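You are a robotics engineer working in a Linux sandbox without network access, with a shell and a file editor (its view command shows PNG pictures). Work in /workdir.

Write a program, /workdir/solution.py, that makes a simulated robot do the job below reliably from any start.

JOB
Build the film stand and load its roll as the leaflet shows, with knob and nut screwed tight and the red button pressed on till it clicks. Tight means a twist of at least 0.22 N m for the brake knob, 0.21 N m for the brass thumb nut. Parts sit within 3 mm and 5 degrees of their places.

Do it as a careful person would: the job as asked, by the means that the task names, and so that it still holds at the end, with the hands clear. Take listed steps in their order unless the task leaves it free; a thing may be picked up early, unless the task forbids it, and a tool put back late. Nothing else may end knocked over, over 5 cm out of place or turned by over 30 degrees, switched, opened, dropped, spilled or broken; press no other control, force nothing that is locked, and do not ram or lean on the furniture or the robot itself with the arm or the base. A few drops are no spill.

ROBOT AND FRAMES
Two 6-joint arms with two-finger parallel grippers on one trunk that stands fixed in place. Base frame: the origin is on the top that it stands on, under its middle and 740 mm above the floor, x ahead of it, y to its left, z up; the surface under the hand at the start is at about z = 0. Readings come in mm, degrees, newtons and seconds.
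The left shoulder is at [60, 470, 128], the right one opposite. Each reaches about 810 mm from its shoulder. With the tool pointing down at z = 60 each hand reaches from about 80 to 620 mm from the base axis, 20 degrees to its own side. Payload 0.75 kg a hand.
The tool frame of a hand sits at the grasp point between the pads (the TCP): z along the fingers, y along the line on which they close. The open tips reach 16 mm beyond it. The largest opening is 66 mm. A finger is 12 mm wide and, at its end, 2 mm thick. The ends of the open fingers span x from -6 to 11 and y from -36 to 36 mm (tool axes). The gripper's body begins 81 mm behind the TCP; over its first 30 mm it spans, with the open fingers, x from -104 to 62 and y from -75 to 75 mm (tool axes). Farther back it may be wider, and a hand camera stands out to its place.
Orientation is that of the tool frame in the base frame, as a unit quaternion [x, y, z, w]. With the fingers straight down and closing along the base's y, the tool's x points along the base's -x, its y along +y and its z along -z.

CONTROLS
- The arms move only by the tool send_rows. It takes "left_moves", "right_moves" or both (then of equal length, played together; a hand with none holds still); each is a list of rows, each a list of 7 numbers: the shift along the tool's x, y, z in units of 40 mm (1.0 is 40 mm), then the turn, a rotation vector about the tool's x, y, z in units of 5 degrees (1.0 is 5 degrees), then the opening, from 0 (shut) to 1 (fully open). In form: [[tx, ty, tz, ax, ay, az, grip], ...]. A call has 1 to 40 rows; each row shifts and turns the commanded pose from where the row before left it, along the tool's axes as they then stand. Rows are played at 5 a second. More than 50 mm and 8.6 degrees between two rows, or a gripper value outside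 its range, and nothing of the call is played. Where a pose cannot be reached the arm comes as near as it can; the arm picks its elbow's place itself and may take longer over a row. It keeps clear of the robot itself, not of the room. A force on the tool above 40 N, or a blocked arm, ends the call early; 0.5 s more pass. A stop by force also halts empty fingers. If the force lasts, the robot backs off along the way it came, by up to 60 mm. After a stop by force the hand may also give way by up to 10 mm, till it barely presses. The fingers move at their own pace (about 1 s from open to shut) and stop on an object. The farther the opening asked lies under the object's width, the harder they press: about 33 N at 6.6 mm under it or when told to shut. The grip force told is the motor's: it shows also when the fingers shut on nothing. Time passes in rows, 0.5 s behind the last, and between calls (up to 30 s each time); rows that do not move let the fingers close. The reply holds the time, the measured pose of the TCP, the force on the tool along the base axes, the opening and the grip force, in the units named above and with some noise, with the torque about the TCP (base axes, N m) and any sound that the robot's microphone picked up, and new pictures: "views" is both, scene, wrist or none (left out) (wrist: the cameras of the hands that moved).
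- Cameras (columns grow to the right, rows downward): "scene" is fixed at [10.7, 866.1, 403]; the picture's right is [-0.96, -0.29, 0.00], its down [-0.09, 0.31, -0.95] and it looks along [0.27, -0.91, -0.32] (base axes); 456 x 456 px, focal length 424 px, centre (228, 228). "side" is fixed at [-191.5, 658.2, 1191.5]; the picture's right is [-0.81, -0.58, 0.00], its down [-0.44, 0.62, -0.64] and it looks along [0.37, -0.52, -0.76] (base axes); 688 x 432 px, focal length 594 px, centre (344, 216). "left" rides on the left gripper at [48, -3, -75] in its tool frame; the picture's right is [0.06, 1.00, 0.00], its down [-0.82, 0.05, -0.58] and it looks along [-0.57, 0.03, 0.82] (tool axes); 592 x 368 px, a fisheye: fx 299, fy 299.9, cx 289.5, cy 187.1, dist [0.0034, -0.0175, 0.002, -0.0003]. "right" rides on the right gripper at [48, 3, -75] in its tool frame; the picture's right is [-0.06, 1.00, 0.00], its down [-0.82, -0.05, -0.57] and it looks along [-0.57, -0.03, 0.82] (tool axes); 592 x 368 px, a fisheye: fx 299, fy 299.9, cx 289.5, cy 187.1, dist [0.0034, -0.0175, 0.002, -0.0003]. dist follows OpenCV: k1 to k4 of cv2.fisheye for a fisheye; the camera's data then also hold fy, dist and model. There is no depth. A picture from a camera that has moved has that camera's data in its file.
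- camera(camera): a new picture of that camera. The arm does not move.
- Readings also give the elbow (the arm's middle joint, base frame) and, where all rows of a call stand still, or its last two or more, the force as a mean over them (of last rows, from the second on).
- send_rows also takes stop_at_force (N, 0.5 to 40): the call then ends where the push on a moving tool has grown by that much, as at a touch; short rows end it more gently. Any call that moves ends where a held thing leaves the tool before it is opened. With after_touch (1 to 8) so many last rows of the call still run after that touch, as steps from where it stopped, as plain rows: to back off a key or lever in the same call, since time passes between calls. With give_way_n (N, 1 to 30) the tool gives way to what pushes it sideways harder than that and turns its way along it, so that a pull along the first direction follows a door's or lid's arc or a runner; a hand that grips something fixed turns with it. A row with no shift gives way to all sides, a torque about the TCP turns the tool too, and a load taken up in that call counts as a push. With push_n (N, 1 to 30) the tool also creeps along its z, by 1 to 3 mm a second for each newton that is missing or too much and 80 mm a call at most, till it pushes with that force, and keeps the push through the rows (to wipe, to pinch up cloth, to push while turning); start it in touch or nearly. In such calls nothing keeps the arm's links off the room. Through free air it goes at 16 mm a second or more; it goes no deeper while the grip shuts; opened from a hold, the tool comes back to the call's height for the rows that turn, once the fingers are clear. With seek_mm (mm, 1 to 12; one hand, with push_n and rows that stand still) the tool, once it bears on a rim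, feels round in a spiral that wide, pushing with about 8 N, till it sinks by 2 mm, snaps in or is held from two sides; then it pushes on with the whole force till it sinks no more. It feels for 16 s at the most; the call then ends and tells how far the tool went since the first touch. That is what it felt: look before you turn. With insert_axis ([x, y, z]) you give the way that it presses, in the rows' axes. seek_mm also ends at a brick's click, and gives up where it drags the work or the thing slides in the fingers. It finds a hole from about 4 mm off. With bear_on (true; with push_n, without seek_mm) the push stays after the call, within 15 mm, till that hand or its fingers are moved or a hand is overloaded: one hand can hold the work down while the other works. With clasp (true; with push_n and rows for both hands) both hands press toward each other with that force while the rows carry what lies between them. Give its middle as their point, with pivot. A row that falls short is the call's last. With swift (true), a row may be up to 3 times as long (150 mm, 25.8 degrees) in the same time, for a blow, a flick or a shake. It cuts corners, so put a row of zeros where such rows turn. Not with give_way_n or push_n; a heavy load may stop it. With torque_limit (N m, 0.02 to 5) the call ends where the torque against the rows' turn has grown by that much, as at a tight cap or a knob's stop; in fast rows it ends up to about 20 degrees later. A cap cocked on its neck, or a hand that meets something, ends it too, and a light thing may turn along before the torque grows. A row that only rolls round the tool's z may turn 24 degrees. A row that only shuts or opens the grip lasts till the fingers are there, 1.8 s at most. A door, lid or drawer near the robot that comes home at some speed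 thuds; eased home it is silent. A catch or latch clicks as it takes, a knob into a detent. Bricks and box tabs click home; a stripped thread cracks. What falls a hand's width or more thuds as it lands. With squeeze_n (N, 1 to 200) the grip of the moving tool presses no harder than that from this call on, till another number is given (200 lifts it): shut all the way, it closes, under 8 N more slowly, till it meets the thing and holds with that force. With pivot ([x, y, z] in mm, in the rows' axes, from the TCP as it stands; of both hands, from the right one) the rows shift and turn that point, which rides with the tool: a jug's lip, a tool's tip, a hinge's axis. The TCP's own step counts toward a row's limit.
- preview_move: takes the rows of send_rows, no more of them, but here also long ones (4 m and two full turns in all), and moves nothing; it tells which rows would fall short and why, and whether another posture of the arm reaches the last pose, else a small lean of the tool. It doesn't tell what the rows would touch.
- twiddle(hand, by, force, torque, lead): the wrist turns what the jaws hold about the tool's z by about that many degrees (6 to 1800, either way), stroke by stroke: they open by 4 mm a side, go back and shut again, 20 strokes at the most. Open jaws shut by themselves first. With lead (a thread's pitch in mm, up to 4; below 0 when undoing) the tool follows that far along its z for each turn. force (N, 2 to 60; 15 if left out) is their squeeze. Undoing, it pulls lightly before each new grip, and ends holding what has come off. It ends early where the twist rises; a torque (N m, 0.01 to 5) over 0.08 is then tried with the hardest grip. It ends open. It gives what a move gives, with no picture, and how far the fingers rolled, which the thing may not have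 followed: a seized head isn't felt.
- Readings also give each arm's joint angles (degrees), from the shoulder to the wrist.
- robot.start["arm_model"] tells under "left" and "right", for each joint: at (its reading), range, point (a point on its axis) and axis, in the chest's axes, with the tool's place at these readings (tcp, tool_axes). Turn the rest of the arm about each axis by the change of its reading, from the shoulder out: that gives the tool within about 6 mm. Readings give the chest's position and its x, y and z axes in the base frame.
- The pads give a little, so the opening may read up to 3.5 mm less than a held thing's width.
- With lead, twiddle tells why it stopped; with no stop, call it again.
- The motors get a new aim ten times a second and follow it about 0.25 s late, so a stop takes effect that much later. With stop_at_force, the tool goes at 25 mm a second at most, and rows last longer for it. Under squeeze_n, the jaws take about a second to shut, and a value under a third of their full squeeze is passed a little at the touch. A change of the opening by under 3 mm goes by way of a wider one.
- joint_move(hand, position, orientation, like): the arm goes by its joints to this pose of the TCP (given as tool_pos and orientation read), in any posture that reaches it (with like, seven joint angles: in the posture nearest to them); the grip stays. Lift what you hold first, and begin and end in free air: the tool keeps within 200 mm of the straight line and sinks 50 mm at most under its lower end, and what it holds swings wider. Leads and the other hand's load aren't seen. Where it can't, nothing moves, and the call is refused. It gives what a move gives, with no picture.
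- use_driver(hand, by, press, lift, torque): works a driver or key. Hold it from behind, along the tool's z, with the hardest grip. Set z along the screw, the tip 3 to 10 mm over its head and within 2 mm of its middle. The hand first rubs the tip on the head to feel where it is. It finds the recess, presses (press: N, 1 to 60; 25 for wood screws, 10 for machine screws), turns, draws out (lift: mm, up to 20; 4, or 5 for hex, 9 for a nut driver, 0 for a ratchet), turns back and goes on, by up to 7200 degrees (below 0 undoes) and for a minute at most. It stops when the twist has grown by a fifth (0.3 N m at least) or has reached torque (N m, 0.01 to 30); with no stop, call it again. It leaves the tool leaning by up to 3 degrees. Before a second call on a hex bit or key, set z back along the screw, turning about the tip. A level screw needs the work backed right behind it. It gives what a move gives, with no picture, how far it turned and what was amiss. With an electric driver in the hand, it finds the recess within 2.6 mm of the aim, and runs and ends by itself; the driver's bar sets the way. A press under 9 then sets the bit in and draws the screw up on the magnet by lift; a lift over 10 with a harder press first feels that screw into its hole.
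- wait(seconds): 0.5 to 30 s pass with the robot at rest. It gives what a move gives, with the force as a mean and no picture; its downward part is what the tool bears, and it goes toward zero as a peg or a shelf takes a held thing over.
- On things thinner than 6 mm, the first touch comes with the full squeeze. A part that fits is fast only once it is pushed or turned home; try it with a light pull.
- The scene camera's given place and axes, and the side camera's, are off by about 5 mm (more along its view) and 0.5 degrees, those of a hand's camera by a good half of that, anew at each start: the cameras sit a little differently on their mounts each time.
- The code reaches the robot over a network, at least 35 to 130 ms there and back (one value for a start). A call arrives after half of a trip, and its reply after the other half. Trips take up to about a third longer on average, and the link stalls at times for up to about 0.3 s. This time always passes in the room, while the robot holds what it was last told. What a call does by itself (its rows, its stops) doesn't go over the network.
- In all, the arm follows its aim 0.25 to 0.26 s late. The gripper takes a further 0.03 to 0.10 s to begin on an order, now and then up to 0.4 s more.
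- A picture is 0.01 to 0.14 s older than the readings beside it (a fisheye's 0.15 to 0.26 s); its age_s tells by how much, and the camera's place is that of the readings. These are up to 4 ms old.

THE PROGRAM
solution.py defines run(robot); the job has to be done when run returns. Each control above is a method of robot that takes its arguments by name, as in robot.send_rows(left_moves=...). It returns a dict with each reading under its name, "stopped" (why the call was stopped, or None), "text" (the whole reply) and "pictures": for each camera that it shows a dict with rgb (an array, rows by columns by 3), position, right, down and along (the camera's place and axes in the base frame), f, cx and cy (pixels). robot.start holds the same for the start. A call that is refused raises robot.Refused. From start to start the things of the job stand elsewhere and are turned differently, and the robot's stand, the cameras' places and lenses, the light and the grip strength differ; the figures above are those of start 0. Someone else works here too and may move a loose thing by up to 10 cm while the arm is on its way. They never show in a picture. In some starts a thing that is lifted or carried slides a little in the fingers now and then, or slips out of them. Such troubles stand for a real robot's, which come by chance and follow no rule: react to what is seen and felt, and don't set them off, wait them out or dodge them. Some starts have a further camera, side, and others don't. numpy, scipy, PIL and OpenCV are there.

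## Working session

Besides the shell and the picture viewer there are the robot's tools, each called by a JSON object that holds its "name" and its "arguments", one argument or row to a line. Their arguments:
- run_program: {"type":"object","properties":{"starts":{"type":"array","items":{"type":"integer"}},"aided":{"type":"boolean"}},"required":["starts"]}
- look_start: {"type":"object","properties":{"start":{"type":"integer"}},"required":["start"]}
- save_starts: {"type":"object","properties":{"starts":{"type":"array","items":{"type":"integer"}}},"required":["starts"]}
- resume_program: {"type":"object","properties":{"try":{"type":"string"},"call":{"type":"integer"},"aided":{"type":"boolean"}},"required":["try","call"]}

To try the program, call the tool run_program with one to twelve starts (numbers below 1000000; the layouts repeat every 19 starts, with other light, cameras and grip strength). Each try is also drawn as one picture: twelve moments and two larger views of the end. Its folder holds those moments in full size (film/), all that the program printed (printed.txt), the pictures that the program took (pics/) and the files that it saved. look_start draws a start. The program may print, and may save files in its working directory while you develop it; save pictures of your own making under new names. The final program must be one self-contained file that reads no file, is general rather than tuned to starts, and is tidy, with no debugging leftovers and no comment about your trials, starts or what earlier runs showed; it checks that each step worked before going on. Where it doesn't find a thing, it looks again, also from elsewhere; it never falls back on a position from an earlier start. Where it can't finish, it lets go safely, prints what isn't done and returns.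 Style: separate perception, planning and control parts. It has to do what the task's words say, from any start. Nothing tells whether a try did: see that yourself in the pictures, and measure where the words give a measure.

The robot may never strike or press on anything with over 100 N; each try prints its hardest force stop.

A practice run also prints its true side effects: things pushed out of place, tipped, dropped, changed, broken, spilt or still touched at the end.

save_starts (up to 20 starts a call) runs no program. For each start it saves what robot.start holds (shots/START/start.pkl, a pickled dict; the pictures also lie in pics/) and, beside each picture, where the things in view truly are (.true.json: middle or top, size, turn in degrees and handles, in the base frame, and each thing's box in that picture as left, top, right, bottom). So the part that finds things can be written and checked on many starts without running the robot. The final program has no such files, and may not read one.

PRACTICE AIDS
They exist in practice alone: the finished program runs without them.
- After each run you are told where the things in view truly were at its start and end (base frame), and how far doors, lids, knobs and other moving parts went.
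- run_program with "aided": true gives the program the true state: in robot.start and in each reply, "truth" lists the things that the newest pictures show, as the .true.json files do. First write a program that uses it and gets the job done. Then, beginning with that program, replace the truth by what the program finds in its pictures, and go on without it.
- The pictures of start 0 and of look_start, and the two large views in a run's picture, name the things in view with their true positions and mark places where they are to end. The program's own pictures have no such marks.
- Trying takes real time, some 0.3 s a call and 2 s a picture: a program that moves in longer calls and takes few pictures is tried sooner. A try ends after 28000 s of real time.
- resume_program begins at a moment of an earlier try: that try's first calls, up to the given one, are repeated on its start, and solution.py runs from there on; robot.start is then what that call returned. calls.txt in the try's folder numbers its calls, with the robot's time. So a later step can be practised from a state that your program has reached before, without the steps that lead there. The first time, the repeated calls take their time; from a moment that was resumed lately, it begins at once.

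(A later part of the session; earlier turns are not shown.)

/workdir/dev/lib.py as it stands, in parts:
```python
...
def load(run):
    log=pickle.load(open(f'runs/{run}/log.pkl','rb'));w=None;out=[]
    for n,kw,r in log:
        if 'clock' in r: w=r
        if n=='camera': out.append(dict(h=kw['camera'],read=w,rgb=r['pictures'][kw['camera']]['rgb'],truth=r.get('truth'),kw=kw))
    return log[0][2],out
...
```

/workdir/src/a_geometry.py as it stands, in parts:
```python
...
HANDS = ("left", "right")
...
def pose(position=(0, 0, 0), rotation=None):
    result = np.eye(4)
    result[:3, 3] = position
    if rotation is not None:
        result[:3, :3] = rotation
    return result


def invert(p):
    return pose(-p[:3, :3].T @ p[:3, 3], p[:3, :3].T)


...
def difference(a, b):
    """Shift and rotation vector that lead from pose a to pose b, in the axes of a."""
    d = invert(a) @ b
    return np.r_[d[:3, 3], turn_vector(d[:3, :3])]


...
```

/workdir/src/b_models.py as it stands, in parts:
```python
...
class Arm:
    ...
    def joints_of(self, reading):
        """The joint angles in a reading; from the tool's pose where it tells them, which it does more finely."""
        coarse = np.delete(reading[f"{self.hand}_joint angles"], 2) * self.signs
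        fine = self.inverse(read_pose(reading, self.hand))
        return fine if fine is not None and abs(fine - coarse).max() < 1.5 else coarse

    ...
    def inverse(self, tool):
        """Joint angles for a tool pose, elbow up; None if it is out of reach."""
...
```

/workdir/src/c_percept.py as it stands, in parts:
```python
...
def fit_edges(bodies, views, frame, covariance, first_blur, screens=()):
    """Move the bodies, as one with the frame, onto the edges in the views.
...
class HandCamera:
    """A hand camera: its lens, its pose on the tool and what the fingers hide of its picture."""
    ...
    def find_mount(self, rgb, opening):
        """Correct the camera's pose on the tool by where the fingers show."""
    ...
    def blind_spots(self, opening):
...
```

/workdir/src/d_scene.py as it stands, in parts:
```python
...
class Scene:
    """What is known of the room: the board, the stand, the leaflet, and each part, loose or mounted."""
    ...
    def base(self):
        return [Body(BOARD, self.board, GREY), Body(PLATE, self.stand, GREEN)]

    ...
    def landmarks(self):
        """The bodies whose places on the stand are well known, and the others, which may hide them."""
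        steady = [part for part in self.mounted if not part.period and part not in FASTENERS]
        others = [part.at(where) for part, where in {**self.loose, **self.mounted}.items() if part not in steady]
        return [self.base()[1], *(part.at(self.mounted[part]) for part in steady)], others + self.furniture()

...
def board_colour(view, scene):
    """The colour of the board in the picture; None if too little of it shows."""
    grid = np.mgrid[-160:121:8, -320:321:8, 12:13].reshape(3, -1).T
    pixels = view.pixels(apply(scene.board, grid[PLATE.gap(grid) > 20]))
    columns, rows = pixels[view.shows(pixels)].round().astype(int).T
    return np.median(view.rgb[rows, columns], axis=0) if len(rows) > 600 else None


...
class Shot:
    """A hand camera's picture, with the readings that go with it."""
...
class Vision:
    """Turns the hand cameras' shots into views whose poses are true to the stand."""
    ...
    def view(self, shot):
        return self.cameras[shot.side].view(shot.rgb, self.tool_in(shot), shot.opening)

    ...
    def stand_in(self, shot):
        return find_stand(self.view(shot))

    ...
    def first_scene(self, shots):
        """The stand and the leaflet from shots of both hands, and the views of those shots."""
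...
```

```bash
cd /workdir && cat tools_m.py && cat runs/023_start24/pics/026_right.json && python3 -c "
from tools_m import montage
import cv2,glob
fs=sorted(glob.glob('runs/023_start24/pics/0[0-9][0-9]_left.png'))+sorted(glob.glob('runs/023_start24/pics/0[0-9][0-9]_right.png'))
import numpy as np
ims=[cv2.rotate(cv2.imread(f),cv2.ROTATE_180) for f in fs]
for im,f in zip(ims,fs): cv2.putText(im,f[-13:],(5,20),0,0.6,(0,0,255),2)
rows=[np.hstack(ims[i:i+3]) for i in range(0,12,3)]
cv2.imwrite('tmp/m24.png',np.vstack(rows))
"
```

```text
import cv2, numpy as np, pickle, json, glob, os
def montage(ims, cols, out, scale=1.0):
    h=max(i.shape[0] for i in ims); w=max(i.shape[1] for i in ims)
    rows=(len(ims)+cols-1)//cols
    M=np.zeros((rows*h,cols*w,3),np.uint8)
    for k,i in enumerate(ims):
        M[k//cols*h:k//cols*h+i.shape[0],k%cols*w:k%cols*w+i.shape[1]]=i
    if scale!=1: M=cv2.resize(M,None,fx=scale,fy=scale,interpolation=cv2.INTER_AREA if scale<1 else cv2.INTER_CUBIC)
    cv2.imwrite(out,M)
{"position": [296.2, -146.9, 348.0], "right": [-0.7282, 0.6854, -0.0016], "down": [0.5555, 0.5915, 0.5844], "along": [0.4016, 0.4246, -0.8115], "f": 299.0, "cx": 289.5, "cy": 187.1, "fy": 299.9, "dist": [0.0034, -0.0175, 0.002, -0.0003], "model": "fisheye", "age_s": 0.183}
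```

View /workdir/tmp/m24.png

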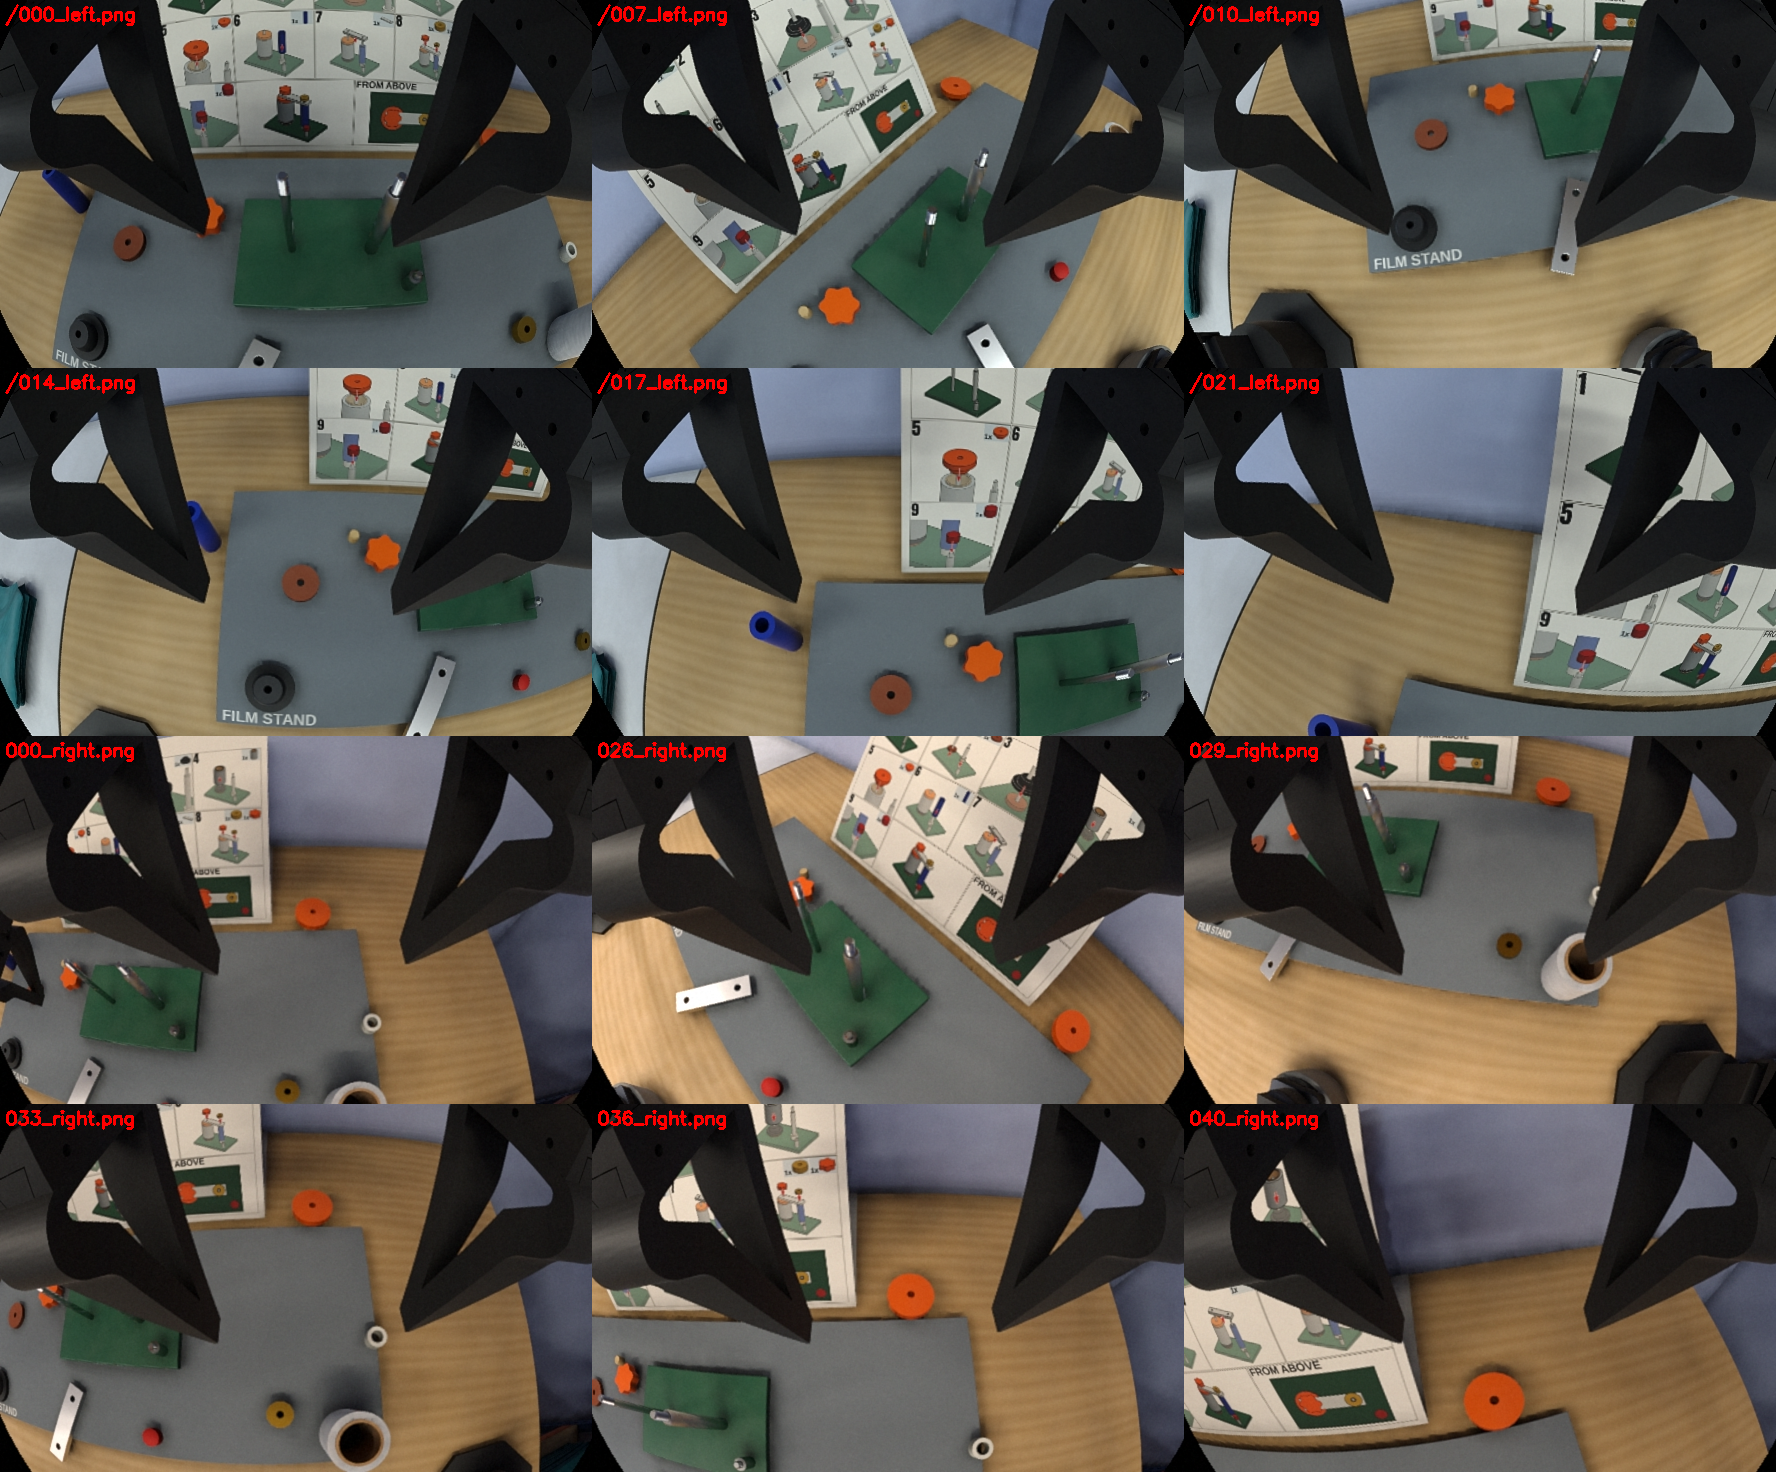

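{"name": "save_starts", "arguments": {
  "starts": [24]
}}

```text
shots/24: start.pkl, pics/000_scene.true.json, pics/000_right.true.json, pics/000_left.true.json, pics/000_side.true.json
```

```bash
cd /workdir && ls shots | wc -l && ls shots | sort -n | tr '\n' ' ' && cat tmp/v9.py && cat dev/ds.py | head -40
```

```text
20
0 1 2 3 4 5 6 7 8 9 10 11 12 13 14 15 16 17 18 24 exec(open('dev/ds.py').read())
for run in sys.argv[1:]:
    n0=min(int(f.split('_')[-1][:-2]) for f in glob.glob(f'runs/{run}/cp_*.z'))
    f=open(f'runs/{run}/log.pkl','rb');log=[pickle.load(f) for _ in range(n0+1)];st=log[0][2]
    class J: vision=Vision(st)
    truth={t['name']:t for e in log for t in e[2].get('truth') or []}
    for s in HANDS: J.vision.cameras[s].find_mount(st['pictures'][s]['rgb'],FULL_OPENING)
    shots=[shot_at(J,log,n) for n,e in enumerate(log) if e[0]=='camera'];t0=time.time()
    sc,views=J.vision.first_scene(shots[:10]);find_parts(PARTS,views,sc);o=[]
    off=np.array(truth['film stand base']['centre'])[:2]-sc.stand[:2,3]
    for p in PARTS:
        t=truth[TN.get(p.name,p.name)]
        if p not in sc.loose: o.append('%s MISSING %s t%d'%(p.name,t['centre'],t['tilt']));continue
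        w=sc.loose[p];d=p.middle(w)-t['centre']+np.r_[off,0];tl=angle_between(w[:3,2],UP)
        if np.linalg.norm(d)>5 or abs(tl-t['tilt'])>4: o.append('%s d%s t%.0f/%d'%(p.name,d.round(),tl,t['tilt']))
    print(run,len(shots),'%.0fs'%(time.time()-t0),'; '.join(o),flush=True)
exec(open('dev/off.py').read())
PN={p.name:p for p in PARTS};TN={'film roll':'bundling film roll','red button':'film catch button'}
_L={}
def entries(kinds=None,parts=None,runs='*'):
    for f in sorted(glob.glob('data/%s.pkl'%runs)):
        for e in pickle.load(open(f,'rb')):
            if (not kinds or e['kind'] in kinds) and (not parts or PN[e['part']] in parts): yield e
def unpack(e):
    rgb=np.frombuffer(zlib.decompress(e['jpg']),np.uint8).reshape(e['shape']);k=(e['run'],e['side'])
    if k not in _L:
        _L.clear() if len(_L)>3 else 0
        c=HandCamera.__new__(HandCamera);c.lens=Lens({**e['pic'],'rgb':rgb});c.mount=e['mount'];c.grey=e['grey'];_L[k]=c
    s=e['scene'];sc=Scene(s['stand']);sc.board=s['board'];sc.leaflet=s['leaflet']
    sc.loose={PN[n]:w for n,w in s['loose'].items()};sc.mounted={PN[n]:w for n,w in s['mounted'].items()}
    return PN[e['part']],_L[k].view(rgb,e['tool'],e['opening']),sc,e['truth'].get(TN.get(e['part'],e['part']))
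```

```bash
cd /workdir && cat > dev/fromrun.py <<'E'
exec(open('dev/off.py').read())
def survey_shots(run,start,vision,count=10):
    """shots of an un-harnessed run, from its pictures' json files"""
    out=[]
    for f in sorted(glob.glob(f'runs/{run}/pics/*_left.json')+glob.glob(f'runs/{run}/pics/*_right.json')):
        if os.path.basename(f).startswith('000'): continue
        side='left' if 'left' in os.path.basename(f) else 'right';j=json.load(open(f))
        cam=pose(j['position'],Rotation.from_matrix(np.transpose([j['right'],j['down'],j['along']])).as_matrix())
        mount=HandCamera(side,start).mount
        out.append(Shot(side,cv2.imread(f[:-5]+'.png')[...,::-1].copy(),vision.arms[side].inverse(cam@invert(mount)),66.0))
        if len(out)==count: break
    return out
E
cat > tmp/w1.py <<'E'
exec(open('dev/fromrun.py').read())
st=pickle.load(open('shots/24/start.pkl','rb'));V=Vision(st)
shots=survey_shots('023_start24',st,V)
for s in HANDS: print(s,V.cameras[s].find_mount(st['pictures'][s]['rgb'],66),V.cameras[s].grey)
_reg=register
def register(view,tool,cov,scene,held=()):
    deviation=np.sqrt(np.diag(cov));blur=float(np.clip(deviation[:3].max()+3*deviation[3:].max(),2.5,20))
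    l,sc=scene.landmarks();l+=scene.base()[:1]
    fit=fit_edges(l,[view],tool,cov,blur,sc)
    print('  reg',round(fit.support,2),fit.count,round(blur),board_colour(view,scene))
    return _reg(view,tool,cov,scene,held)
for sh in shots: print(sh.side,None if V.stand_in(sh) is None else V.stand_in(sh)[:3,3])
try: V.first_scene(shots)
except Trouble as e: print(e)
E
python3 tmp/w1.py
```

```text
left 0.9437437648592281 [66.22 77.   84.7 ]
right 0.7672707082772875 [72.24 84.   92.4 ]
left [348.   8.   0.]
left [344.  16.   0.]
left [352.   8.   0.]
left [360.   0.   0.]
left None
right [344.   4.   0.]
right [336.   0.   0.]
right [344.   8.   0.]
right None
right None
  reg 0.95 223 20 [ 94. 104. 108.]
  reg 0.89 139 8 [ 91.  98. 103.]
  reg 0.93 156 3 [ 89.  99. 104.]
  reg 0.97 176 2 [ 89.  98. 102.]
  reg 1.0 60 2 None
  reg 0.42 187 20 [113. 112. 110.]
  reg 0.3 170 20 [100.  99.  97.]
  reg 0.29 154 20 [98. 98. 96.]
  reg 0.46 189 20 [107. 107. 105.]
  reg 0.24 58 20 None
the right camera does not make out the stand
```

{"name": "save_starts", "arguments": {
  "starts": [1000,1001,1002,1003,1004,1005,1006,1007,1008,1009,1010,1011,1012,1013,1014,1015,1016,1017,1018,1019]
}}

```text
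shots/1000: start.pkl, pics/000_scene.true.json, pics/000_right.true.json, pics/000_left.true.json, pics/000_side.true.json
shots/1001: start.pkl, pics/000_scene.true.json, pics/000_right.true.json, pics/000_left.true.json, pics/000_side.true.json
shots/1002: start.pkl, pics/000_scene.true.json, pics/000_right.true.json, pics/000_left.true.json, pics/000_side.true.json
shots/1003: start.pkl, pics/000_scene.true.json, pics/000_right.true.json, pics/000_left.true.json, pics/000_side.true.json
shots/1004: start.pkl, pics/000_scene.true.json, pics/000_right.true.json, pics/000_left.true.json, pics/000_side.true.json
shots/1005: start.pkl, pics/000_scene.true.json, pics/000_right.true.json, pics/000_left.true.json, pics/000_side.true.json
shots/1006: start.pkl, pics/000_scene.true.json, pics/000_right.true.json, pics/000_left.true.json, pics/000_side.true.json
shots/1007: start.pkl, pics/000_scene.true.json, pics/000_right.true.json, pics/000_left.true.json, pics/000_side.true.json
shots/1008: start.pkl, pics/000_scene.true.json, pics/000_right.true.json, pics/000_left.true.json, pics/000_side.true.json
shots/1009: start.pkl, pics/000_scene.true.json, pics/000_right.true.json, pics/000_left.true.json, pics/000_side.true.json
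shots/1010: start.pkl, pics/000_scene.true.json, pics/000_right.true.json, pics/000_left.true.json, pics/000_side.true.json
shots/1011: start.pkl, pics/000_scene.true.json, pics/000_right.true.json, pics/000_left.true.json, pics/000_side.true.json
shots/1012: start.pkl, pics/000_scene.true.json, pics/000_right.true.json, pics/000_left.true.json, pics/000_side.true.json
shots/1013: start.pkl, pics/000_scene.true.json, pics/000_right.true.json, pics/000_left.true.json, pics/000_side.true.json
shots/1014: start.pkl, pics/000_scene.true.json, pics/000_right.true.json, pics/000_left.true.json, pics/000_side.true.json
shots/1015: start.pkl, pics/000_scene.true.json, pics/000_right.true.json, pics/000_left.true.json, pics/000_side.true.json
shots/1016: start.pkl, pics/000_scene.true.json, pics/000_right.true.json, pics/000_left.true.json, pics/000_side.true.json
shots/1017: start.pkl, pics/000_scene.true.json, pics/000_right.true.json, pics/000_left.true.json, pics/000_side.true.json
shots/1018: start.pkl, pics/000_scene.true.json, pics/000_right.true.json, pics/000_left.true.json, pics/000_side.true.json
shots/1019: start.pkl, pics/000_scene.true.json, pics/000_right.true.json, pics/000_left.true.json, pics/000_side.true.json
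```

{"name": "save_starts", "arguments": {
  "starts": [1020,1021,1022,1023,1024,1025,1026,1027,1028,1029,1030,1031,1032,1033,1034,1035,1036,1037,1038,1039]
}}

```text
shots/1020: start.pkl, pics/000_scene.true.json, pics/000_right.true.json, pics/000_left.true.json, pics/000_side.true.json
shots/1021: start.pkl, pics/000_scene.true.json, pics/000_right.true.json, pics/000_left.true.json, pics/000_side.true.json
shots/1022: start.pkl, pics/000_scene.true.json, pics/000_right.true.json, pics/000_left.true.json, pics/000_side.true.json
shots/1023: start.pkl, pics/000_scene.true.json, pics/000_right.true.json, pics/000_left.true.json, pics/000_side.true.json
shots/1024: start.pkl, pics/000_scene.true.json, pics/000_right.true.json, pics/000_left.true.json, pics/000_side.true.json
shots/1025: start.pkl, pics/000_scene.true.json, pics/000_right.true.json, pics/000_left.true.json, pics/000_side.true.json
shots/1026: start.pkl, pics/000_scene.true.json, pics/000_right.true.json, pics/000_left.true.json, pics/000_side.true.json
shots/1027: start.pkl, pics/000_scene.true.json, pics/000_right.true.json, pics/000_left.true.json, pics/000_side.true.json
shots/1028: start.pkl, pics/000_scene.true.json, pics/000_right.true.json, pics/000_left.true.json, pics/000_side.true.json
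shots/1029: start.pkl, pics/000_scene.true.json, pics/000_right.true.json, pics/000_left.true.json, pics/000_side.true.json
shots/1030: start.pkl, pics/000_scene.true.json, pics/000_right.true.json, pics/000_left.true.json, pics/000_side.true.json
shots/1031: start.pkl, pics/000_scene.true.json, pics/000_right.true.json, pics/000_left.true.json, pics/000_side.true.json
shots/1032: start.pkl, pics/000_scene.true.json, pics/000_right.true.json, pics/000_left.true.json, pics/000_side.true.json
shots/1033: start.pkl, pics/000_scene.true.json, pics/000_right.true.json, pics/000_left.true.json, pics/000_side.true.json
shots/1034: start.pkl, pics/000_scene.true.json, pics/000_right.true.json, pics/000_left.true.json, pics/000_side.true.json
shots/1035: start.pkl, pics/000_scene.true.json, pics/000_right.true.json, pics/000_left.true.json, pics/000_side.true.json
shots/1036: start.pkl, pics/000_scene.true.json, pics/000_right.true.json, pics/000_left.true.json, pics/000_side.true.json
shots/1037: start.pkl, pics/000_scene.true.json, pics/000_right.true.json, pics/000_left.true.json, pics/000_side.true.json
shots/1038: start.pkl, pics/000_scene.true.json, pics/000_right.true.json, pics/000_left.true.json, pics/000_side.true.json
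shots/1039: start.pkl, pics/000_scene.true.json, pics/000_right.true.json, pics/000_left.true.json, pics/000_side.true.json
```

{"name": "save_starts", "arguments": {
  "starts": [1040,1041,1042,1043,1044,1045,1046,1047,1048,1049,1050,1051,1052,1053,1054,1055,1056,1057,1058,1059]
}}

```text
shots/1040: start.pkl, pics/000_scene.true.json, pics/000_right.true.json, pics/000_left.true.json, pics/000_side.true.json
shots/1041: start.pkl, pics/000_scene.true.json, pics/000_right.true.json, pics/000_left.true.json, pics/000_side.true.json
shots/1042: start.pkl, pics/000_scene.true.json, pics/000_right.true.json, pics/000_left.true.json, pics/000_side.true.json
shots/1043: start.pkl, pics/000_scene.true.json, pics/000_right.true.json, pics/000_left.true.json, pics/000_side.true.json
shots/1044: start.pkl, pics/000_scene.true.json, pics/000_right.true.json, pics/000_left.true.json, pics/000_side.true.json
shots/1045: start.pkl, pics/000_scene.true.json, pics/000_right.true.json, pics/000_left.true.json, pics/000_side.true.json
shots/1046: start.pkl, pics/000_scene.true.json, pics/000_right.true.json, pics/000_left.true.json, pics/000_side.true.json
shots/1047: start.pkl, pics/000_scene.true.json, pics/000_right.true.json, pics/000_left.true.json, pics/000_side.true.json
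shots/1048: start.pkl, pics/000_scene.true.json, pics/000_right.true.json, pics/000_left.true.json, pics/000_side.true.json
shots/1049: start.pkl, pics/000_scene.true.json, pics/000_right.true.json, pics/000_left.true.json, pics/000_side.true.json
shots/1050: start.pkl, pics/000_scene.true.json, pics/000_right.true.json, pics/000_left.true.json, pics/000_side.true.json
shots/1051: start.pkl, pics/000_scene.true.json, pics/000_right.true.json, pics/000_left.true.json, pics/000_side.true.json
shots/1052: start.pkl, pics/000_scene.true.json, pics/000_right.true.json, pics/000_left.true.json, pics/000_side.true.json
shots/1053: start.pkl, pics/000_scene.true.json, pics/000_right.true.json, pics/000_left.true.json, pics/000_side.true.json
shots/1054: start.pkl, pics/000_scene.true.json, pics/000_right.true.json, pics/000_left.true.json, pics/000_side.true.json
shots/1055: start.pkl, pics/000_scene.true.json, pics/000_right.true.json, pics/000_left.true.json, pics/000_side.true.json
shots/1056: start.pkl, pics/000_scene.true.json, pics/000_right.true.json, pics/000_left.true.json, pics/000_side.true.json
shots/1057: start.pkl, pics/000_scene.true.json, pics/000_right.true.json, pics/000_left.true.json, pics/000_side.true.json
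shots/1058: start.pkl, pics/000_scene.true.json, pics/000_right.true.json, pics/000_left.true.json, pics/000_side.true.json
shots/1059: start.pkl, pics/000_scene.true.json, pics/000_right.true.json, pics/000_left.true.json, pics/000_side.true.json
```

{"name": "save_starts", "arguments": {
  "starts": [1060,1061,1062,1063,1064,1065,1066,1067,1068,1069,1070,1071,1072,1073,1074,1075,1076,1077,1078,1079]
}}

```text
shots/1060: start.pkl, pics/000_scene.true.json, pics/000_right.true.json, pics/000_left.true.json, pics/000_side.true.json
shots/1061: start.pkl, pics/000_scene.true.json, pics/000_right.true.json, pics/000_left.true.json, pics/000_side.true.json
shots/1062: start.pkl, pics/000_scene.true.json, pics/000_right.true.json, pics/000_left.true.json, pics/000_side.true.json
shots/1063: start.pkl, pics/000_scene.true.json, pics/000_right.true.json, pics/000_left.true.json, pics/000_side.true.json
shots/1064: start.pkl, pics/000_scene.true.json, pics/000_right.true.json, pics/000_left.true.json, pics/000_side.true.json
shots/1065: start.pkl, pics/000_scene.true.json, pics/000_right.true.json, pics/000_left.true.json, pics/000_side.true.json
shots/1066: start.pkl, pics/000_scene.true.json, pics/000_right.true.json, pics/000_left.true.json, pics/000_side.true.json
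shots/1067: start.pkl, pics/000_scene.true.json, pics/000_right.true.json, pics/000_left.true.json, pics/000_side.true.json
shots/1068: start.pkl, pics/000_scene.true.json, pics/000_right.true.json, pics/000_left.true.json, pics/000_side.true.json
shots/1069: start.pkl, pics/000_scene.true.json, pics/000_right.true.json, pics/000_left.true.json, pics/000_side.true.json
shots/1070: start.pkl, pics/000_scene.true.json, pics/000_right.true.json, pics/000_left.true.json, pics/000_side.true.json
shots/1071: start.pkl, pics/000_scene.true.json, pics/000_right.true.json, pics/000_left.true.json, pics/000_side.true.json
shots/1072: start.pkl, pics/000_scene.true.json, pics/000_right.true.json, pics/000_left.true.json, pics/000_side.true.json
shots/1073: start.pkl, pics/000_scene.true.json, pics/000_right.true.json, pics/000_left.true.json, pics/000_side.true.json
shots/1074: start.pkl, pics/000_scene.true.json, pics/000_right.true.json, pics/000_left.true.json, pics/000_side.true.json
shots/1075: start.pkl, pics/000_scene.true.json, pics/000_right.true.json, pics/000_left.true.json, pics/000_side.true.json
shots/1076: start.pkl, pics/000_scene.true.json, pics/000_right.true.json, pics/000_left.true.json, pics/000_side.true.json
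shots/1077: start.pkl, pics/000_scene.true.json, pics/000_right.true.json, pics/000_left.true.json, pics/000_side.true.json
shots/1078: start.pkl, pics/000_scene.true.json, pics/000_right.true.json, pics/000_left.true.json, pics/000_side.true.json
shots/1079: start.pkl, pics/000_scene.true.json, pics/000_right.true.json, pics/000_left.true.json, pics/000_side.true.json
```

```bash
cd /workdir && cat > tmp/w2.py <<'E'
exec(open('dev/off.py').read())
rows=[]
for s in sorted(map(int,os.listdir('shots'))):
    st=pickle.load(open(f'shots/{s}/start.pkl','rb'));V=Vision(st)
    tr={}
    for f in glob.glob(f'shots/{s}/pics/*.true.json'):
        j=json.load(open(f));j=j['things'] if isinstance(j,dict) else j
        for t in j: tr[t['name']]=t
    b=tr.get('film stand base')
    key=[k for k in b if k in('middle','centre')][0] if b else None
    for side in HANDS:
        c=V.cameras[side];rgb=st['pictures'][side]['rgb'];m0=c.mount.copy()
        sup=c.find_mount(rgb,66)
        sh=Shot(side,rgb,V.arms[side].joints_of(st),66.)
        stand=V.stand_in(sh);v=V.view(sh)
        true=pose((*b[key][:2],0)) if b else stand
        col=board_colour(v,Scene(stand if stand is not None else true))
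        fing=rgb[c.blind_spots(66)&c.lens.field].reshape(-1,3);fing=fing[fing.sum(1)<np.percentile(fing.sum(1),70)].mean(0)
        rows.append((s,side,sup,difference(m0,c.mount),None if stand is None else (stand-true)[:2,3],col,fing,c.grey,np.array([c.lens.focal[0],*c.lens.centre]),v.grain))
pickle.dump(rows,open('tmp/w2.pkl','wb'))
E
time python3 tmp/w2.py && python3 -c "
import pickle,numpy as np
np.set_printoptions(precision=2,suppress=True,linewidth=170)
r=pickle.load(open('tmp/w2.pkl','rb'))
P=lambda a:np.percentile(np.array(a),[0,2,10,50,90,98,100],axis=0).T
print('mount support',P([x[2] for x in r]))
print('low',[(x[0],x[1],round(x[2],2)) for x in r if x[2]<0.75])
print('mount',P([x[3] for x in r]))
print('stand none',[(x[0],x[1]) for x in r if x[4] is None])
print('stand off',P([x[4] for x in r if x[4] is not None]))
c=np.array([x[5] for x in r if x[5] is not None]);f=np.array([x[6] for x in r if x[5] is not None]);g=np.array([x[7] for x in r if x[5] is not None])
print(len(c),'board',P(c));print('ratio',P(c/c[:,1:2]));print('board/guess',P(c/g));print('finger',P(f));print('finger ratio',P(f/f[:,1:2]));print('board/finger ratio',P((c/c[:,1:2])/(f/f[:,1:2])));print('board/finger',P(c/f))
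print('lens',P([x[8] for x in r]));print('grain',P([x[9] for x in r])*100)
"
```

```text
Traceback (most recent call last):
  File "/workdir/tmp/w2.py", line 17, in <module>
    col=board_colour(v,Scene(stand if stand is not None else true))
                       ~~~~~^^^^^^^^^^^^^^^^^^^^^^^^^^^^^^^^^^^^^^
  File "/workdir/src/d_scene.py", line 20, in __init__
    self.board, self.stand, self.leaflet = stand, stand, stand @ LEAFLET_BEHIND_STAND
                                                         ~~~~~~^~~~~~~~~~~~~~~~~~~~~~
ValueError: matmul: Input operand 0 does not have enough dimensions (has 0, gufunc core with signature (n?,k),(k,m?)->(n?,m?) requires 1)

real	0m1.202s
user	0m1.156s
sys	0m0.150s
```

```bash
cd /workdir && head -c 700 shots/24/pics/000_left.true.json; echo; python3 - <<'E'
s=open('tmp/w2.py').read()
s=s.replace("col=board_colour(v,Scene(stand if stand is not None else true))","at=stand if stand is not None else true;col=None if at is None else board_colour(v,Scene(at))")
s=s.replace("None if stand is None else (stand-true)[:2,3]","None if stand is None else (stand-true)[:2,3]")
open('tmp/w2.py','w').write(s)
E
time python3 tmp/w2.py && cat > tmp/w3.py <<'E'
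import pickle,numpy as np
np.set_printoptions(precision=2,suppress=True,linewidth=170)
r=pickle.load(open('tmp/w2.pkl','rb'))
P=lambda a:np.percentile(np.array(a),[0,2,10,50,90,98,100],axis=0).T
print('mount support',P([x[2] for x in r]))
print('low',[(x[0],x[1],round(x[2],2)) for x in r if x[2]<0.75])
print('mount',P([x[3] for x in r]))
print('stand none',[(x[0],x[1]) for x in r if x[4] is None])
print('stand off',P([x[4] for x in r if x[4] is not None]))
c=np.array([x[5] for x in r if x[5] is not None]);f=np.array([x[6] for x in r if x[5] is not None]);g=np.array([x[7] for x in r if x[5] is not None])
print(len(c),'board',P(c));print('ratio',P(c/c[:,1:2]));print('board/guess',P(c/g));print('finger',P(f));print('finger ratio',P(f/f[:,1:2]));print('board/finger ratio',P((c/c[:,1:2])/(f/f[:,1:2])));print('board/finger',P(c/f))
print('lens',P([x[8] for x in r]));print('grain',P([x[9] for x in r])*100)
E
python3 tmp/w3.py
```

```text
{"time_s": 0.0, "things": [{"name": "brake disc", "centre": [353.0, 235.0, 16.0], "size": [44.0, 44.0, 8.0], "yaw": 178.0, "tilt": 0, "foot_top_z": [12.0, 20.0], "box": [444, 104, 480, 144]}, {"name": "lower core plug", "centre": [230.0, 267.0, 24.0], "size": [56.0, 56.0, 23.0], "yaw": -29.0, "tilt": 0, "foot_top_z": [12.0, 35.0], "box": [474, -3, 531, 63]}, {"name": "bundling film roll", "centre": [216.0, -283.0, 52.0], "size": [58.0, 58.0, 80.0], "yaw": 156.0, "tilt": 0, "foot_top_z": [12.0, 92.0], "box": [-31, -26, 65, 83]}, {"name": "upper core plug", "centre": [510.0, -261.0, 13.0], "size": [56.0, 56.0, 25.0], "yaw": -139.0, "tilt": 0, "foot_top_z": [0.0, 25.0], "box": [92, 221, 113, 24
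mount support [0.72 0.88 0.92 0.96 0.98 0.99 0.99]
low [(1035, 'right', 0.72)]
mount [[ -7.04  -3.48  -2.16  -0.05   2.09   3.81   5.06]
 [ -5.03  -2.99  -1.85   0.29   2.53   4.     6.32]
 [-10.82  -8.04  -6.01  -1.13   3.09   4.42   5.79]
 [ -0.25  -0.16  -0.11  -0.04   0.04   0.09   0.13]
 [ -0.22  -0.17  -0.12   0.03   0.18   0.24   0.32]
 [ -0.47  -0.32  -0.19   0.04   0.23   0.4    0.51]]
stand none [(1, 'left'), (7, 'left'), (9, 'left'), (1014, 'left'), (1036, 'left'), (1037, 'left'), (1052, 'left'), (1053, 'right'), (1065, 'left'), (1073, 'left'), (1075, 'left'), (1078, 'left')]
stand off [[-43.   -32.04 -17.    -9.     3.6   11.52  23.  ]
 [-42.   -29.56 -20.     0.    20.    32.    72.  ]]
186 board [[ 66.   72.7  80.   93.  113.  128.  136.5]
 [ 78.   82.   93.  107.  128.  145.  152. ]
 [ 83.   90.  100.5 116.  139.  158.2 167. ]]
ratio [[0.79 0.81 0.83 0.87 0.91 0.95 1.02]
 [1.   1.   1.   1.   1.   1.   1.  ]
 [0.96 0.99 1.04 1.09 1.13 1.15 1.18]]
board/guess [[0.78 0.95 1.03 1.11 1.2  1.25 1.36]
 [0.77 0.92 1.03 1.1  1.15 1.18 1.24]
 [0.78 0.92 1.01 1.08 1.15 1.19 1.29]]
finger [[11.13 12.98 15.8  20.09 25.13 28.77 33.75]
 [12.53 14.15 17.37 21.46 27.48 29.9  35.84]
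 [13.47 15.66 18.99 23.49 29.82 34.35 38.74]]
finger ratio [[0.81 0.83 0.85 0.92 0.99 1.06 1.12]
 [1.   1.   1.   1.   1.   1.   1.  ]
 [0.95 0.97 1.03 1.09 1.17 1.21 1.26]]
board/finger ratio [[0.85 0.89 0.92 0.95 0.98 0.99 1.01]
 [1.   1.   1.   1.   1.   1.   1.  ]
 [0.89 0.91 0.96 1.   1.02 1.04 1.06]]
board/finger [[3.91 4.02 4.25 4.71 5.35 5.91 6.92]
 [4.23 4.28 4.52 4.97 5.58 6.11 7.1 ]
 [4.07 4.29 4.46 4.95 5.46 5.93 6.54]]
lens [[299.  299.  299.  299.  299.  299.  299. ]
 [289.5 289.5 289.5 289.5 289.5 289.5 289.5]
 [187.1 187.1 187.1 187.1 187.1 187.1 187.1]]
grain [0.31 0.37 0.48 0.73 1.22 1.42 1.71]
real	0m34.855s
user	0m34.366s
sys	0m0.331s
```

```bash
cd /workdir && cat tmp/sec.sh; grep -n -B8 -A6 "did not close" runs/022_start11/trace.txt | cut -c1-230; echo ----; grep -n -B8 -A6 "did not close" runs/022_start9/trace.txt | cut -c1-230
```

```text
# usage: sec.sh run 'pattern' lines
awk -v pat="$2" '$0~pat{p=1} p' runs/$1/trace.txt | sed 's/stopped: stopped in row/stop row/; s/; the commanded pose is now the measured one//; s/heard: None//; s/<run_path>.Trouble//; s/reg True //; s/  */ /g' | cut -c1-${4:-150} | head -$3
1-   find_parts n34 brake disc [111.2  83.6   4.6] t0; collar [ 414.8 -202.7   20.2] t0; lower core plug [164.3 302.3  23.6] t0; film roll [ 286.1 -406.2   28.7] t90; upper core plug [ 162.6 -290.5   25. ] t0; guide roller [402.9 
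2-CP 34 advance brake disc t 42.5 cpu 39 17:28:52
3-   plan left b0 h9 c3.1 
4-   close_in n38 ok brake disc [112.   83.2   3.2] t0 true ([104.0, 85.0, 4.0], 0, 53.0)
5:RECOVER n42 <run_path>.Trouble: the fingers did not close on it
6-CP 45 advance brake disc t 92.2 cpu 46 17:29:50
7-   plan left b0 h10 c3.7 
8-   find_parts n48 brake disc MISSING
9-   close_in n48 REPLAN brake disc MISSING true ([47.0, 117.0, 4.0], 0, 56.0)
10-CP 48 advance brake disc t 102.3 cpu 53 17:30:06
11-   find_parts n52 brake disc [ 54.  116.2   4. ] t0
----
39-   settle n117 miss [ 0.3 -0.6 -1.5]
40-   enter n118 True off [0.7 0.3 5. ] fit 15.0 F [0.1 1.1 4.2]
41-   release n120 [ 0.6 -0.2  0.5] [ 0.3 -0.2  8.7]
42-CP 123 advance film roll t 253.0 cpu 73 17:33:11
43-   find_on_rod n125 [ 0.3 -0.2  0.8 -0. ] reg True true ([354.0, 40.0, 82.0], 0, -31.0)
44-CP 125 advance upper core plug t 254.1 cpu 74 17:33:14
45-   plan right b-24 h24 c2.7 
46-   close_in n128 ok upper core plug [ 363.2 -315.9   25. ] t0 true ([361.0, -319.0, 25.0], 0, 22.0)
47:RECOVER n132 <run_path>.Trouble: the fingers did not close on it
48-CP 135 advance upper core plug t 277.6 cpu 81 17:33:41
49-   plan right b-24 h24 c2.8 
50-   find_parts n138 upper core plug [ 413.9 -280.    24.6] t0
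51-   close_in n138 REPLAN upper core plug [ 413.9 -280.    24.6] t0 true ([413.0, -284.0, 25.0], 0, 20.0)
52-CP 138 advance upper core plug t 290.7 cpu 90 17:34:00
53-   plan right b-24 h24 c2.6 
```

```bash
cd /workdir && grep -n -B14 -A14 "passed its limit" runs/022_start10/trace.txt | cut -c1-230 | head -60; grep -n "" runs/023_start26/calls.txt | sed -n 95,135p
```

```text
16-   fit_load n66 0.85 b-0 h11 moved [-0.1  0.1  0.9  0.1  0.5 -0. ] reg True true ([354.0, -38.0, 174.0], 0, -3.0)
17-   settle n67 miss [ 0.1  0.4 -3.9]
18-   settle n69 miss [-0.7 -0.3 -4.1]
19-   enter n70 True off [-0.7 -0.4 89.8] fit 106.0 F [15.2 21.4  3.3]
20-   release n71 [-0.1 -0.5 34.2] [2.6 4.4 5.4]
21-CP 74 advance collar t 150.7 cpu 72 17:31:49
22-   find_on_rod n76 [0.1 0.1 0.6 0. ] reg True true ([353.0, -40.0, 34.0], 0, -7.0)
23-CP 76 advance lower core plug t 151.8 cpu 73 17:31:52
24-   plan left b0 h18 c3.2 
25-   close_in n80 ok lower core plug [174.7  91.7  21.4] t21 true ([173.0, 94.0, 21.0], 21, 50.0)
26-   grip n84 w 35.2/37.4 miss [ 0.1  0.  -1.4]
27-   fit_load n88 0.77 b0 h17 moved [-0.3 -0.1  1.  -0.   0.4 -0. ] reg True true ([353.0, 41.0, 179.0], 0, -131.0)
28-   settle n92 miss [0.7 0.6 2.2]
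29-   enter n93 True off [ -0.1  -0.1 104.7] fit 117.2 F [ 12.9 -19.8   4.4]
30:   [94 send_rows stopped: stopped in row 10 (left hand): the force on the tool passed its limit at 49 N (the readings are from after the stop); the commanded pose is now the measured one heard: None]
31:RECOVER n94 <run_path>.Trouble: stopped in row 10 (left hand): the force on the tool passed its limit at 49 N (the readings are from after the stop); the commanded pose is now the measured one
32-   fit_load n99 0.74 b-1 h17 moved [-0.4  0.   0.3 -0.1  1.4  0. ] reg True true ([218.0, -1.0, 58.0], 2, 153.0)
33-   release n101 [-135.9  -39.2  -21.3] [-0.6  1.7 10.4]
34-CP 104 advance lower core plug t 213.5 cpu 79 17:33:13
35-   plan left b0 h18 c2.8 
36-   close_in n107 ok lower core plug [219.    0.5  23.6] t0 true ([217.0, 2.0, 24.0], 0, 153.0)
37-   grip n111 w 35.2/37.4 miss [-0.7 -0.  -1.8]
38-   fit_load n115 0.76 b-0 h17 moved [ 0.6 -0.1  1.5 -0.  -0.   0. ] reg True true ([355.0, 40.0, 174.0], 0, 169.0)
39-   settle n117 miss [-0.4  0.4 -1.7]
40-   enter n118 True off [  0.2   0.3 104.5] fit 117.2 F [ 11.8 -20.    5.1]
41-   release n119 [ 0.2 -0.  21.3] [ 0.6 -1.7  4. ]
42-CP 122 advance lower core plug t 245.1 cpu 82 17:33:54
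43-   find_on_rod n124 [0.5 0.2 0.2 0. ] reg True true ([353.0, 41.0, 46.0], 0, 167.0)
44-CP 124 advance film roll t 246.1 cpu 82 17:33:57
45-   plan right b-24 h52 c2.3 
95:95 197.8 s send_rows
96:96 202.1 s send_rows
97:97 203.1 s wait
98:98 203.2 s camera
99:99 204.8 s send_rows
100:100 207.0 s send_rows
101:101 209.3 s send_rows
102:102 210.1 s joint_move
103:103 211.9 s send_rows
104:104 215.3 s send_rows
105:105 216.3 s wait
106:106 216.4 s camera
107:107 217.9 s send_rows
108:108 219.3 s send_rows
109:109 220.1 s joint_move
110:110 221.4 s send_rows
111:111 223.4 s send_rows
112:112 227.4 s send_rows
113:113 228.4 s wait
114:114 228.5 s camera
115:115 230.3 s send_rows
116:116 231.9 s send_rows
117:117 233.4 s send_rows
118:118 235.0 s send_rows
119:119 236.8 s send_rows
120:120 240.2 s send_rows
121:121 241.3 s wait
122:122 241.3 s camera
123:123 243.1 s send_rows
124:124 245.2 s send_rows
125:125 249.4 s send_rows
126:126 250.2 s joint_move
127:127 251.6 s send_rows
128:128 254.5 s send_rows
129:129 255.6 s wait
130:130 255.6 s camera
131:131 271.4 s send_rows
132:132 275.0 s send_rows
133:133 276.1 s wait
134:134 276.1 s camera
135:135 277.7 s send_rows
```

```bash
cd /workdir && cat > tmp/w4.py <<'E'
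exec(open('dev/off.py').read())
for run,rng in (('022_start10',list(range(88,97))+list(range(115,121))),):
    f=open(f'runs/{run}/log.pkl','rb');log=[pickle.load(f) for _ in range(max(rng)+1)]
    V=Vision(log[0][2])
    for n in rng:
        name,kw,r=log[n]
        if 'clock' not in r: continue
        rows=np.array(kw.get('left_moves',[[0]*7]))
        t=[x for x in r.get('truth') or [] if x['name']=='lower core plug']
        print(n,name,len(rows),np.array(r['left_tool_pos']),'q',V.arms['left'].joints_of(r),'F',r['left_wrist_force'],r['left_wrist_torque'],r['left_width'],[(x['centre'],x['tilt']) for x in t])
E
python3 tmp/w4.py; grep -n -B7 -A3 "passed its limit" runs/021_start10/trace.txt | cut -c1-200; grep -l "passed its limit" runs/02*/trace.txt;  grep -h "enter n" runs/02[0-2]*/trace.txt | awk '{print $0}' | sed 's/.*fit//' | tr -d '[]F' | awk '{f=sqrt($2*$2+$3*$3); printf "%s %.0f\n",$1,f}' | sort -n | awk '{a[$1]=a[$1]" "$2} END{for(k in a) print k":"a[k]}'
```

```text
89 send_rows 5 [364.3  39.  176.8] q [-56.64  39.14  40.75   5.01 101.1  -56.06] F [15.8, -24.0, 5.9] [0.17, 0.26, 0.03] 35.2 [([356.0, 42.0, 165.0], 1)]
90 send_rows 5 [362.6  38.  180.6] q [-56.82  38.89  40.45   4.92 101.29 -55.88] F [15.2, -24.4, 6.5] [0.19, 0.24, 0.01] 35.2 [([354.0, 41.0, 169.0], 0)]
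91 send_rows 5 [363.5  38.5 181.2] q [-56.62  38.82  40.45   4.7  101.25 -56.18] F [14.6, -22.8, 5.4] [0.14, 0.22, 0.02] 35.2 [([355.0, 41.0, 169.0], 0)]
92 send_rows 5 [362.6  37.9 183.9] q [-56.75  38.81  39.94   4.73 101.61 -56.27] F [11.3, -17.0, 5.9] [0.16, 0.23, 0.03] 35.2 [([354.0, 40.0, 172.0], 0)]
93 send_rows 8 [361.9  37.4 162.3] q [-56.89  37.38  46.68   4.8   96.08 -56.05] F [12.9, -19.8, 4.4] [0.13, 0.25, 0.0] 35.2 [([353.0, 40.0, 150.0], 0)]
94 send_rows 16 [361.3  38.3 155.6] q [-56.88  33.28  55.17   4.74  88.13 -55.98] F [-4.7, 8.3, -4.9] [-0.25, -0.31, 0.01] 35.2 [([353.0, 40.0, 144.0], 3)]
95 joint_move 1 [361.2  39.  156.7] q [-56.94  33.23  55.05   4.96  88.42 -55.9 ] F [-0.5, 0.3, -0.6] [0.08, 0.24, 0.0] 35.2 [([353.0, 41.0, 145.0], 3)]
96 send_rows 5 [361.2  39.2 190. ] q [-56.9   33.98  47.36   4.93  95.26 -55.85] F [-11.2, 17.4, -7.4] [-0.21, -0.19, -0.07] 35.2 [([353.0, 41.0, 178.0], 3)]
116 send_rows 5 [358.7  36.3 176.3] q [-57.36  38.33  42.31   5.14 100.03   3.05] F [14.1, -23.5, 6.5] [0.32, 0.09, 0.04] 35.2 [([353.0, 42.0, 164.0], 0)]
117 send_rows 5 [357.6  35.2 179.7] q [-57.51  38.81  40.79   5.1  101.18   2.84] F [9.7, -16.4, 3.9] [0.15, -0.06, 0.04] 35.2 [([352.0, 41.0, 168.0], 0)]
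118 send_rows 8 [358.4  35.4 161.7] q [-57.35  37.82  46.01   4.84  96.82   3.26] F [11.8, -20.0, 5.1] [0.34, 0.05, 0.04] 35.2 [([353.0, 41.0, 150.0], 0)]
119 send_rows 16 [358.1  35.   78.6] q [-57.55  38.2   61.28   5.29  80.9    2.73] F [0.6, -1.7, 4.0] [0.3, 0.14, 0.01] 35.2 [([353.0, 40.0, 66.0], 0)]
120 joint_move 1 [358.3  35.1  78.4] q [-57.57  38.26  61.23   5.39  80.95   2.8 ] F [0.6, -1.2, -0.7] [-0.16, 0.07, 0.0] 35.2 [([353.0, 41.0, 66.0], 0)]
23-CP 79 advance lower core plug t 155.0 cpu 46 15:55:23
24-   plan left b0 h18 c3.2 
25-   close_in n83 ok lower core plug [174.4  92.1  22. ] t21 true ([173.0, 94.0, 21.0], 21, 50.0)
26-   grip n87 w 35.2/37.4 miss [ 0.4  0.3 -1.4]
27-   fit_load n91 0.71 b-0 h17 moved [-0.3 -0.1  1.4  0.   0.2  0. ] reg True true ([353.0, 42.0, 178.0], 0, 169.0)
28-   settle n95 miss [ 1.1  1.1 -2.1]
29-   enter n96 True off [  0.8  -1.  103.8] fit 117.2 F [ 14.3 -24.1   5. ]
30:   [97 send_rows stopped: stopped in row 11 (left hand): the force on the tool passed its limit at 56 N (the readings are from after the stop); the commanded pose is now the measured one heard: Non
31:RECOVER n97 <run_path>.Trouble: stopped in row 11 (left hand): the force on the tool passed its limit at 56 N (the readings are from after the stop); the commanded pose is now the measured one
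32-   fit_load n102 0.74 b-2 h17 moved [-0.6  0.   0.3 -0.   2.4 -0. ] reg True true ([220.0, 2.0, 57.0], 3, 153.0)
33-   release n104 [-135.6  -40.   -21.6] [ 0.1 -1.8  7.2]
34-CP 107 advance lower core plug t 212.1 cpu 51 15:56:58
runs/021_start10/trace.txt
runs/022_start10/trace.txt
44.2: 1 12 15 15 16 17 17 18 2 2 2 20 21 23 24 24 24 24 25 30 6 7 7
9.0: 0 1 1 3 4 8
9.2: 14 15 17 18 18 19 20 20 23 4 6 7 7 7 8
117.2: 11 11 16 19 19 2 2 20 20 20 22 23 23 23 24 25 26 26 26 26 26 26 27 27 28 4
106.0: 0 1 1 13 14 15 18 18 2 2 2 21 22 23 24 25 26 3 4 4 5 6 7 8
90.0: 13 19 2 2 20 20 20 21 21 21 22 22 24 25 26 26 26 27 27 3 4 6
19.2: 19 19 2 20 20 22 22 22 23 24 24 24 24 24 25 26 26 26 27 27 7
125.2: 0 1 1 12 13 13 14 16 18 19 2 2 22 22 24 24 24 25 25 25 26 27 3 3
15.0: 0 1 1 1 1 2 2 2 2 2 2 2 2 3 3 3 3 3 3 3 4 4 4
```

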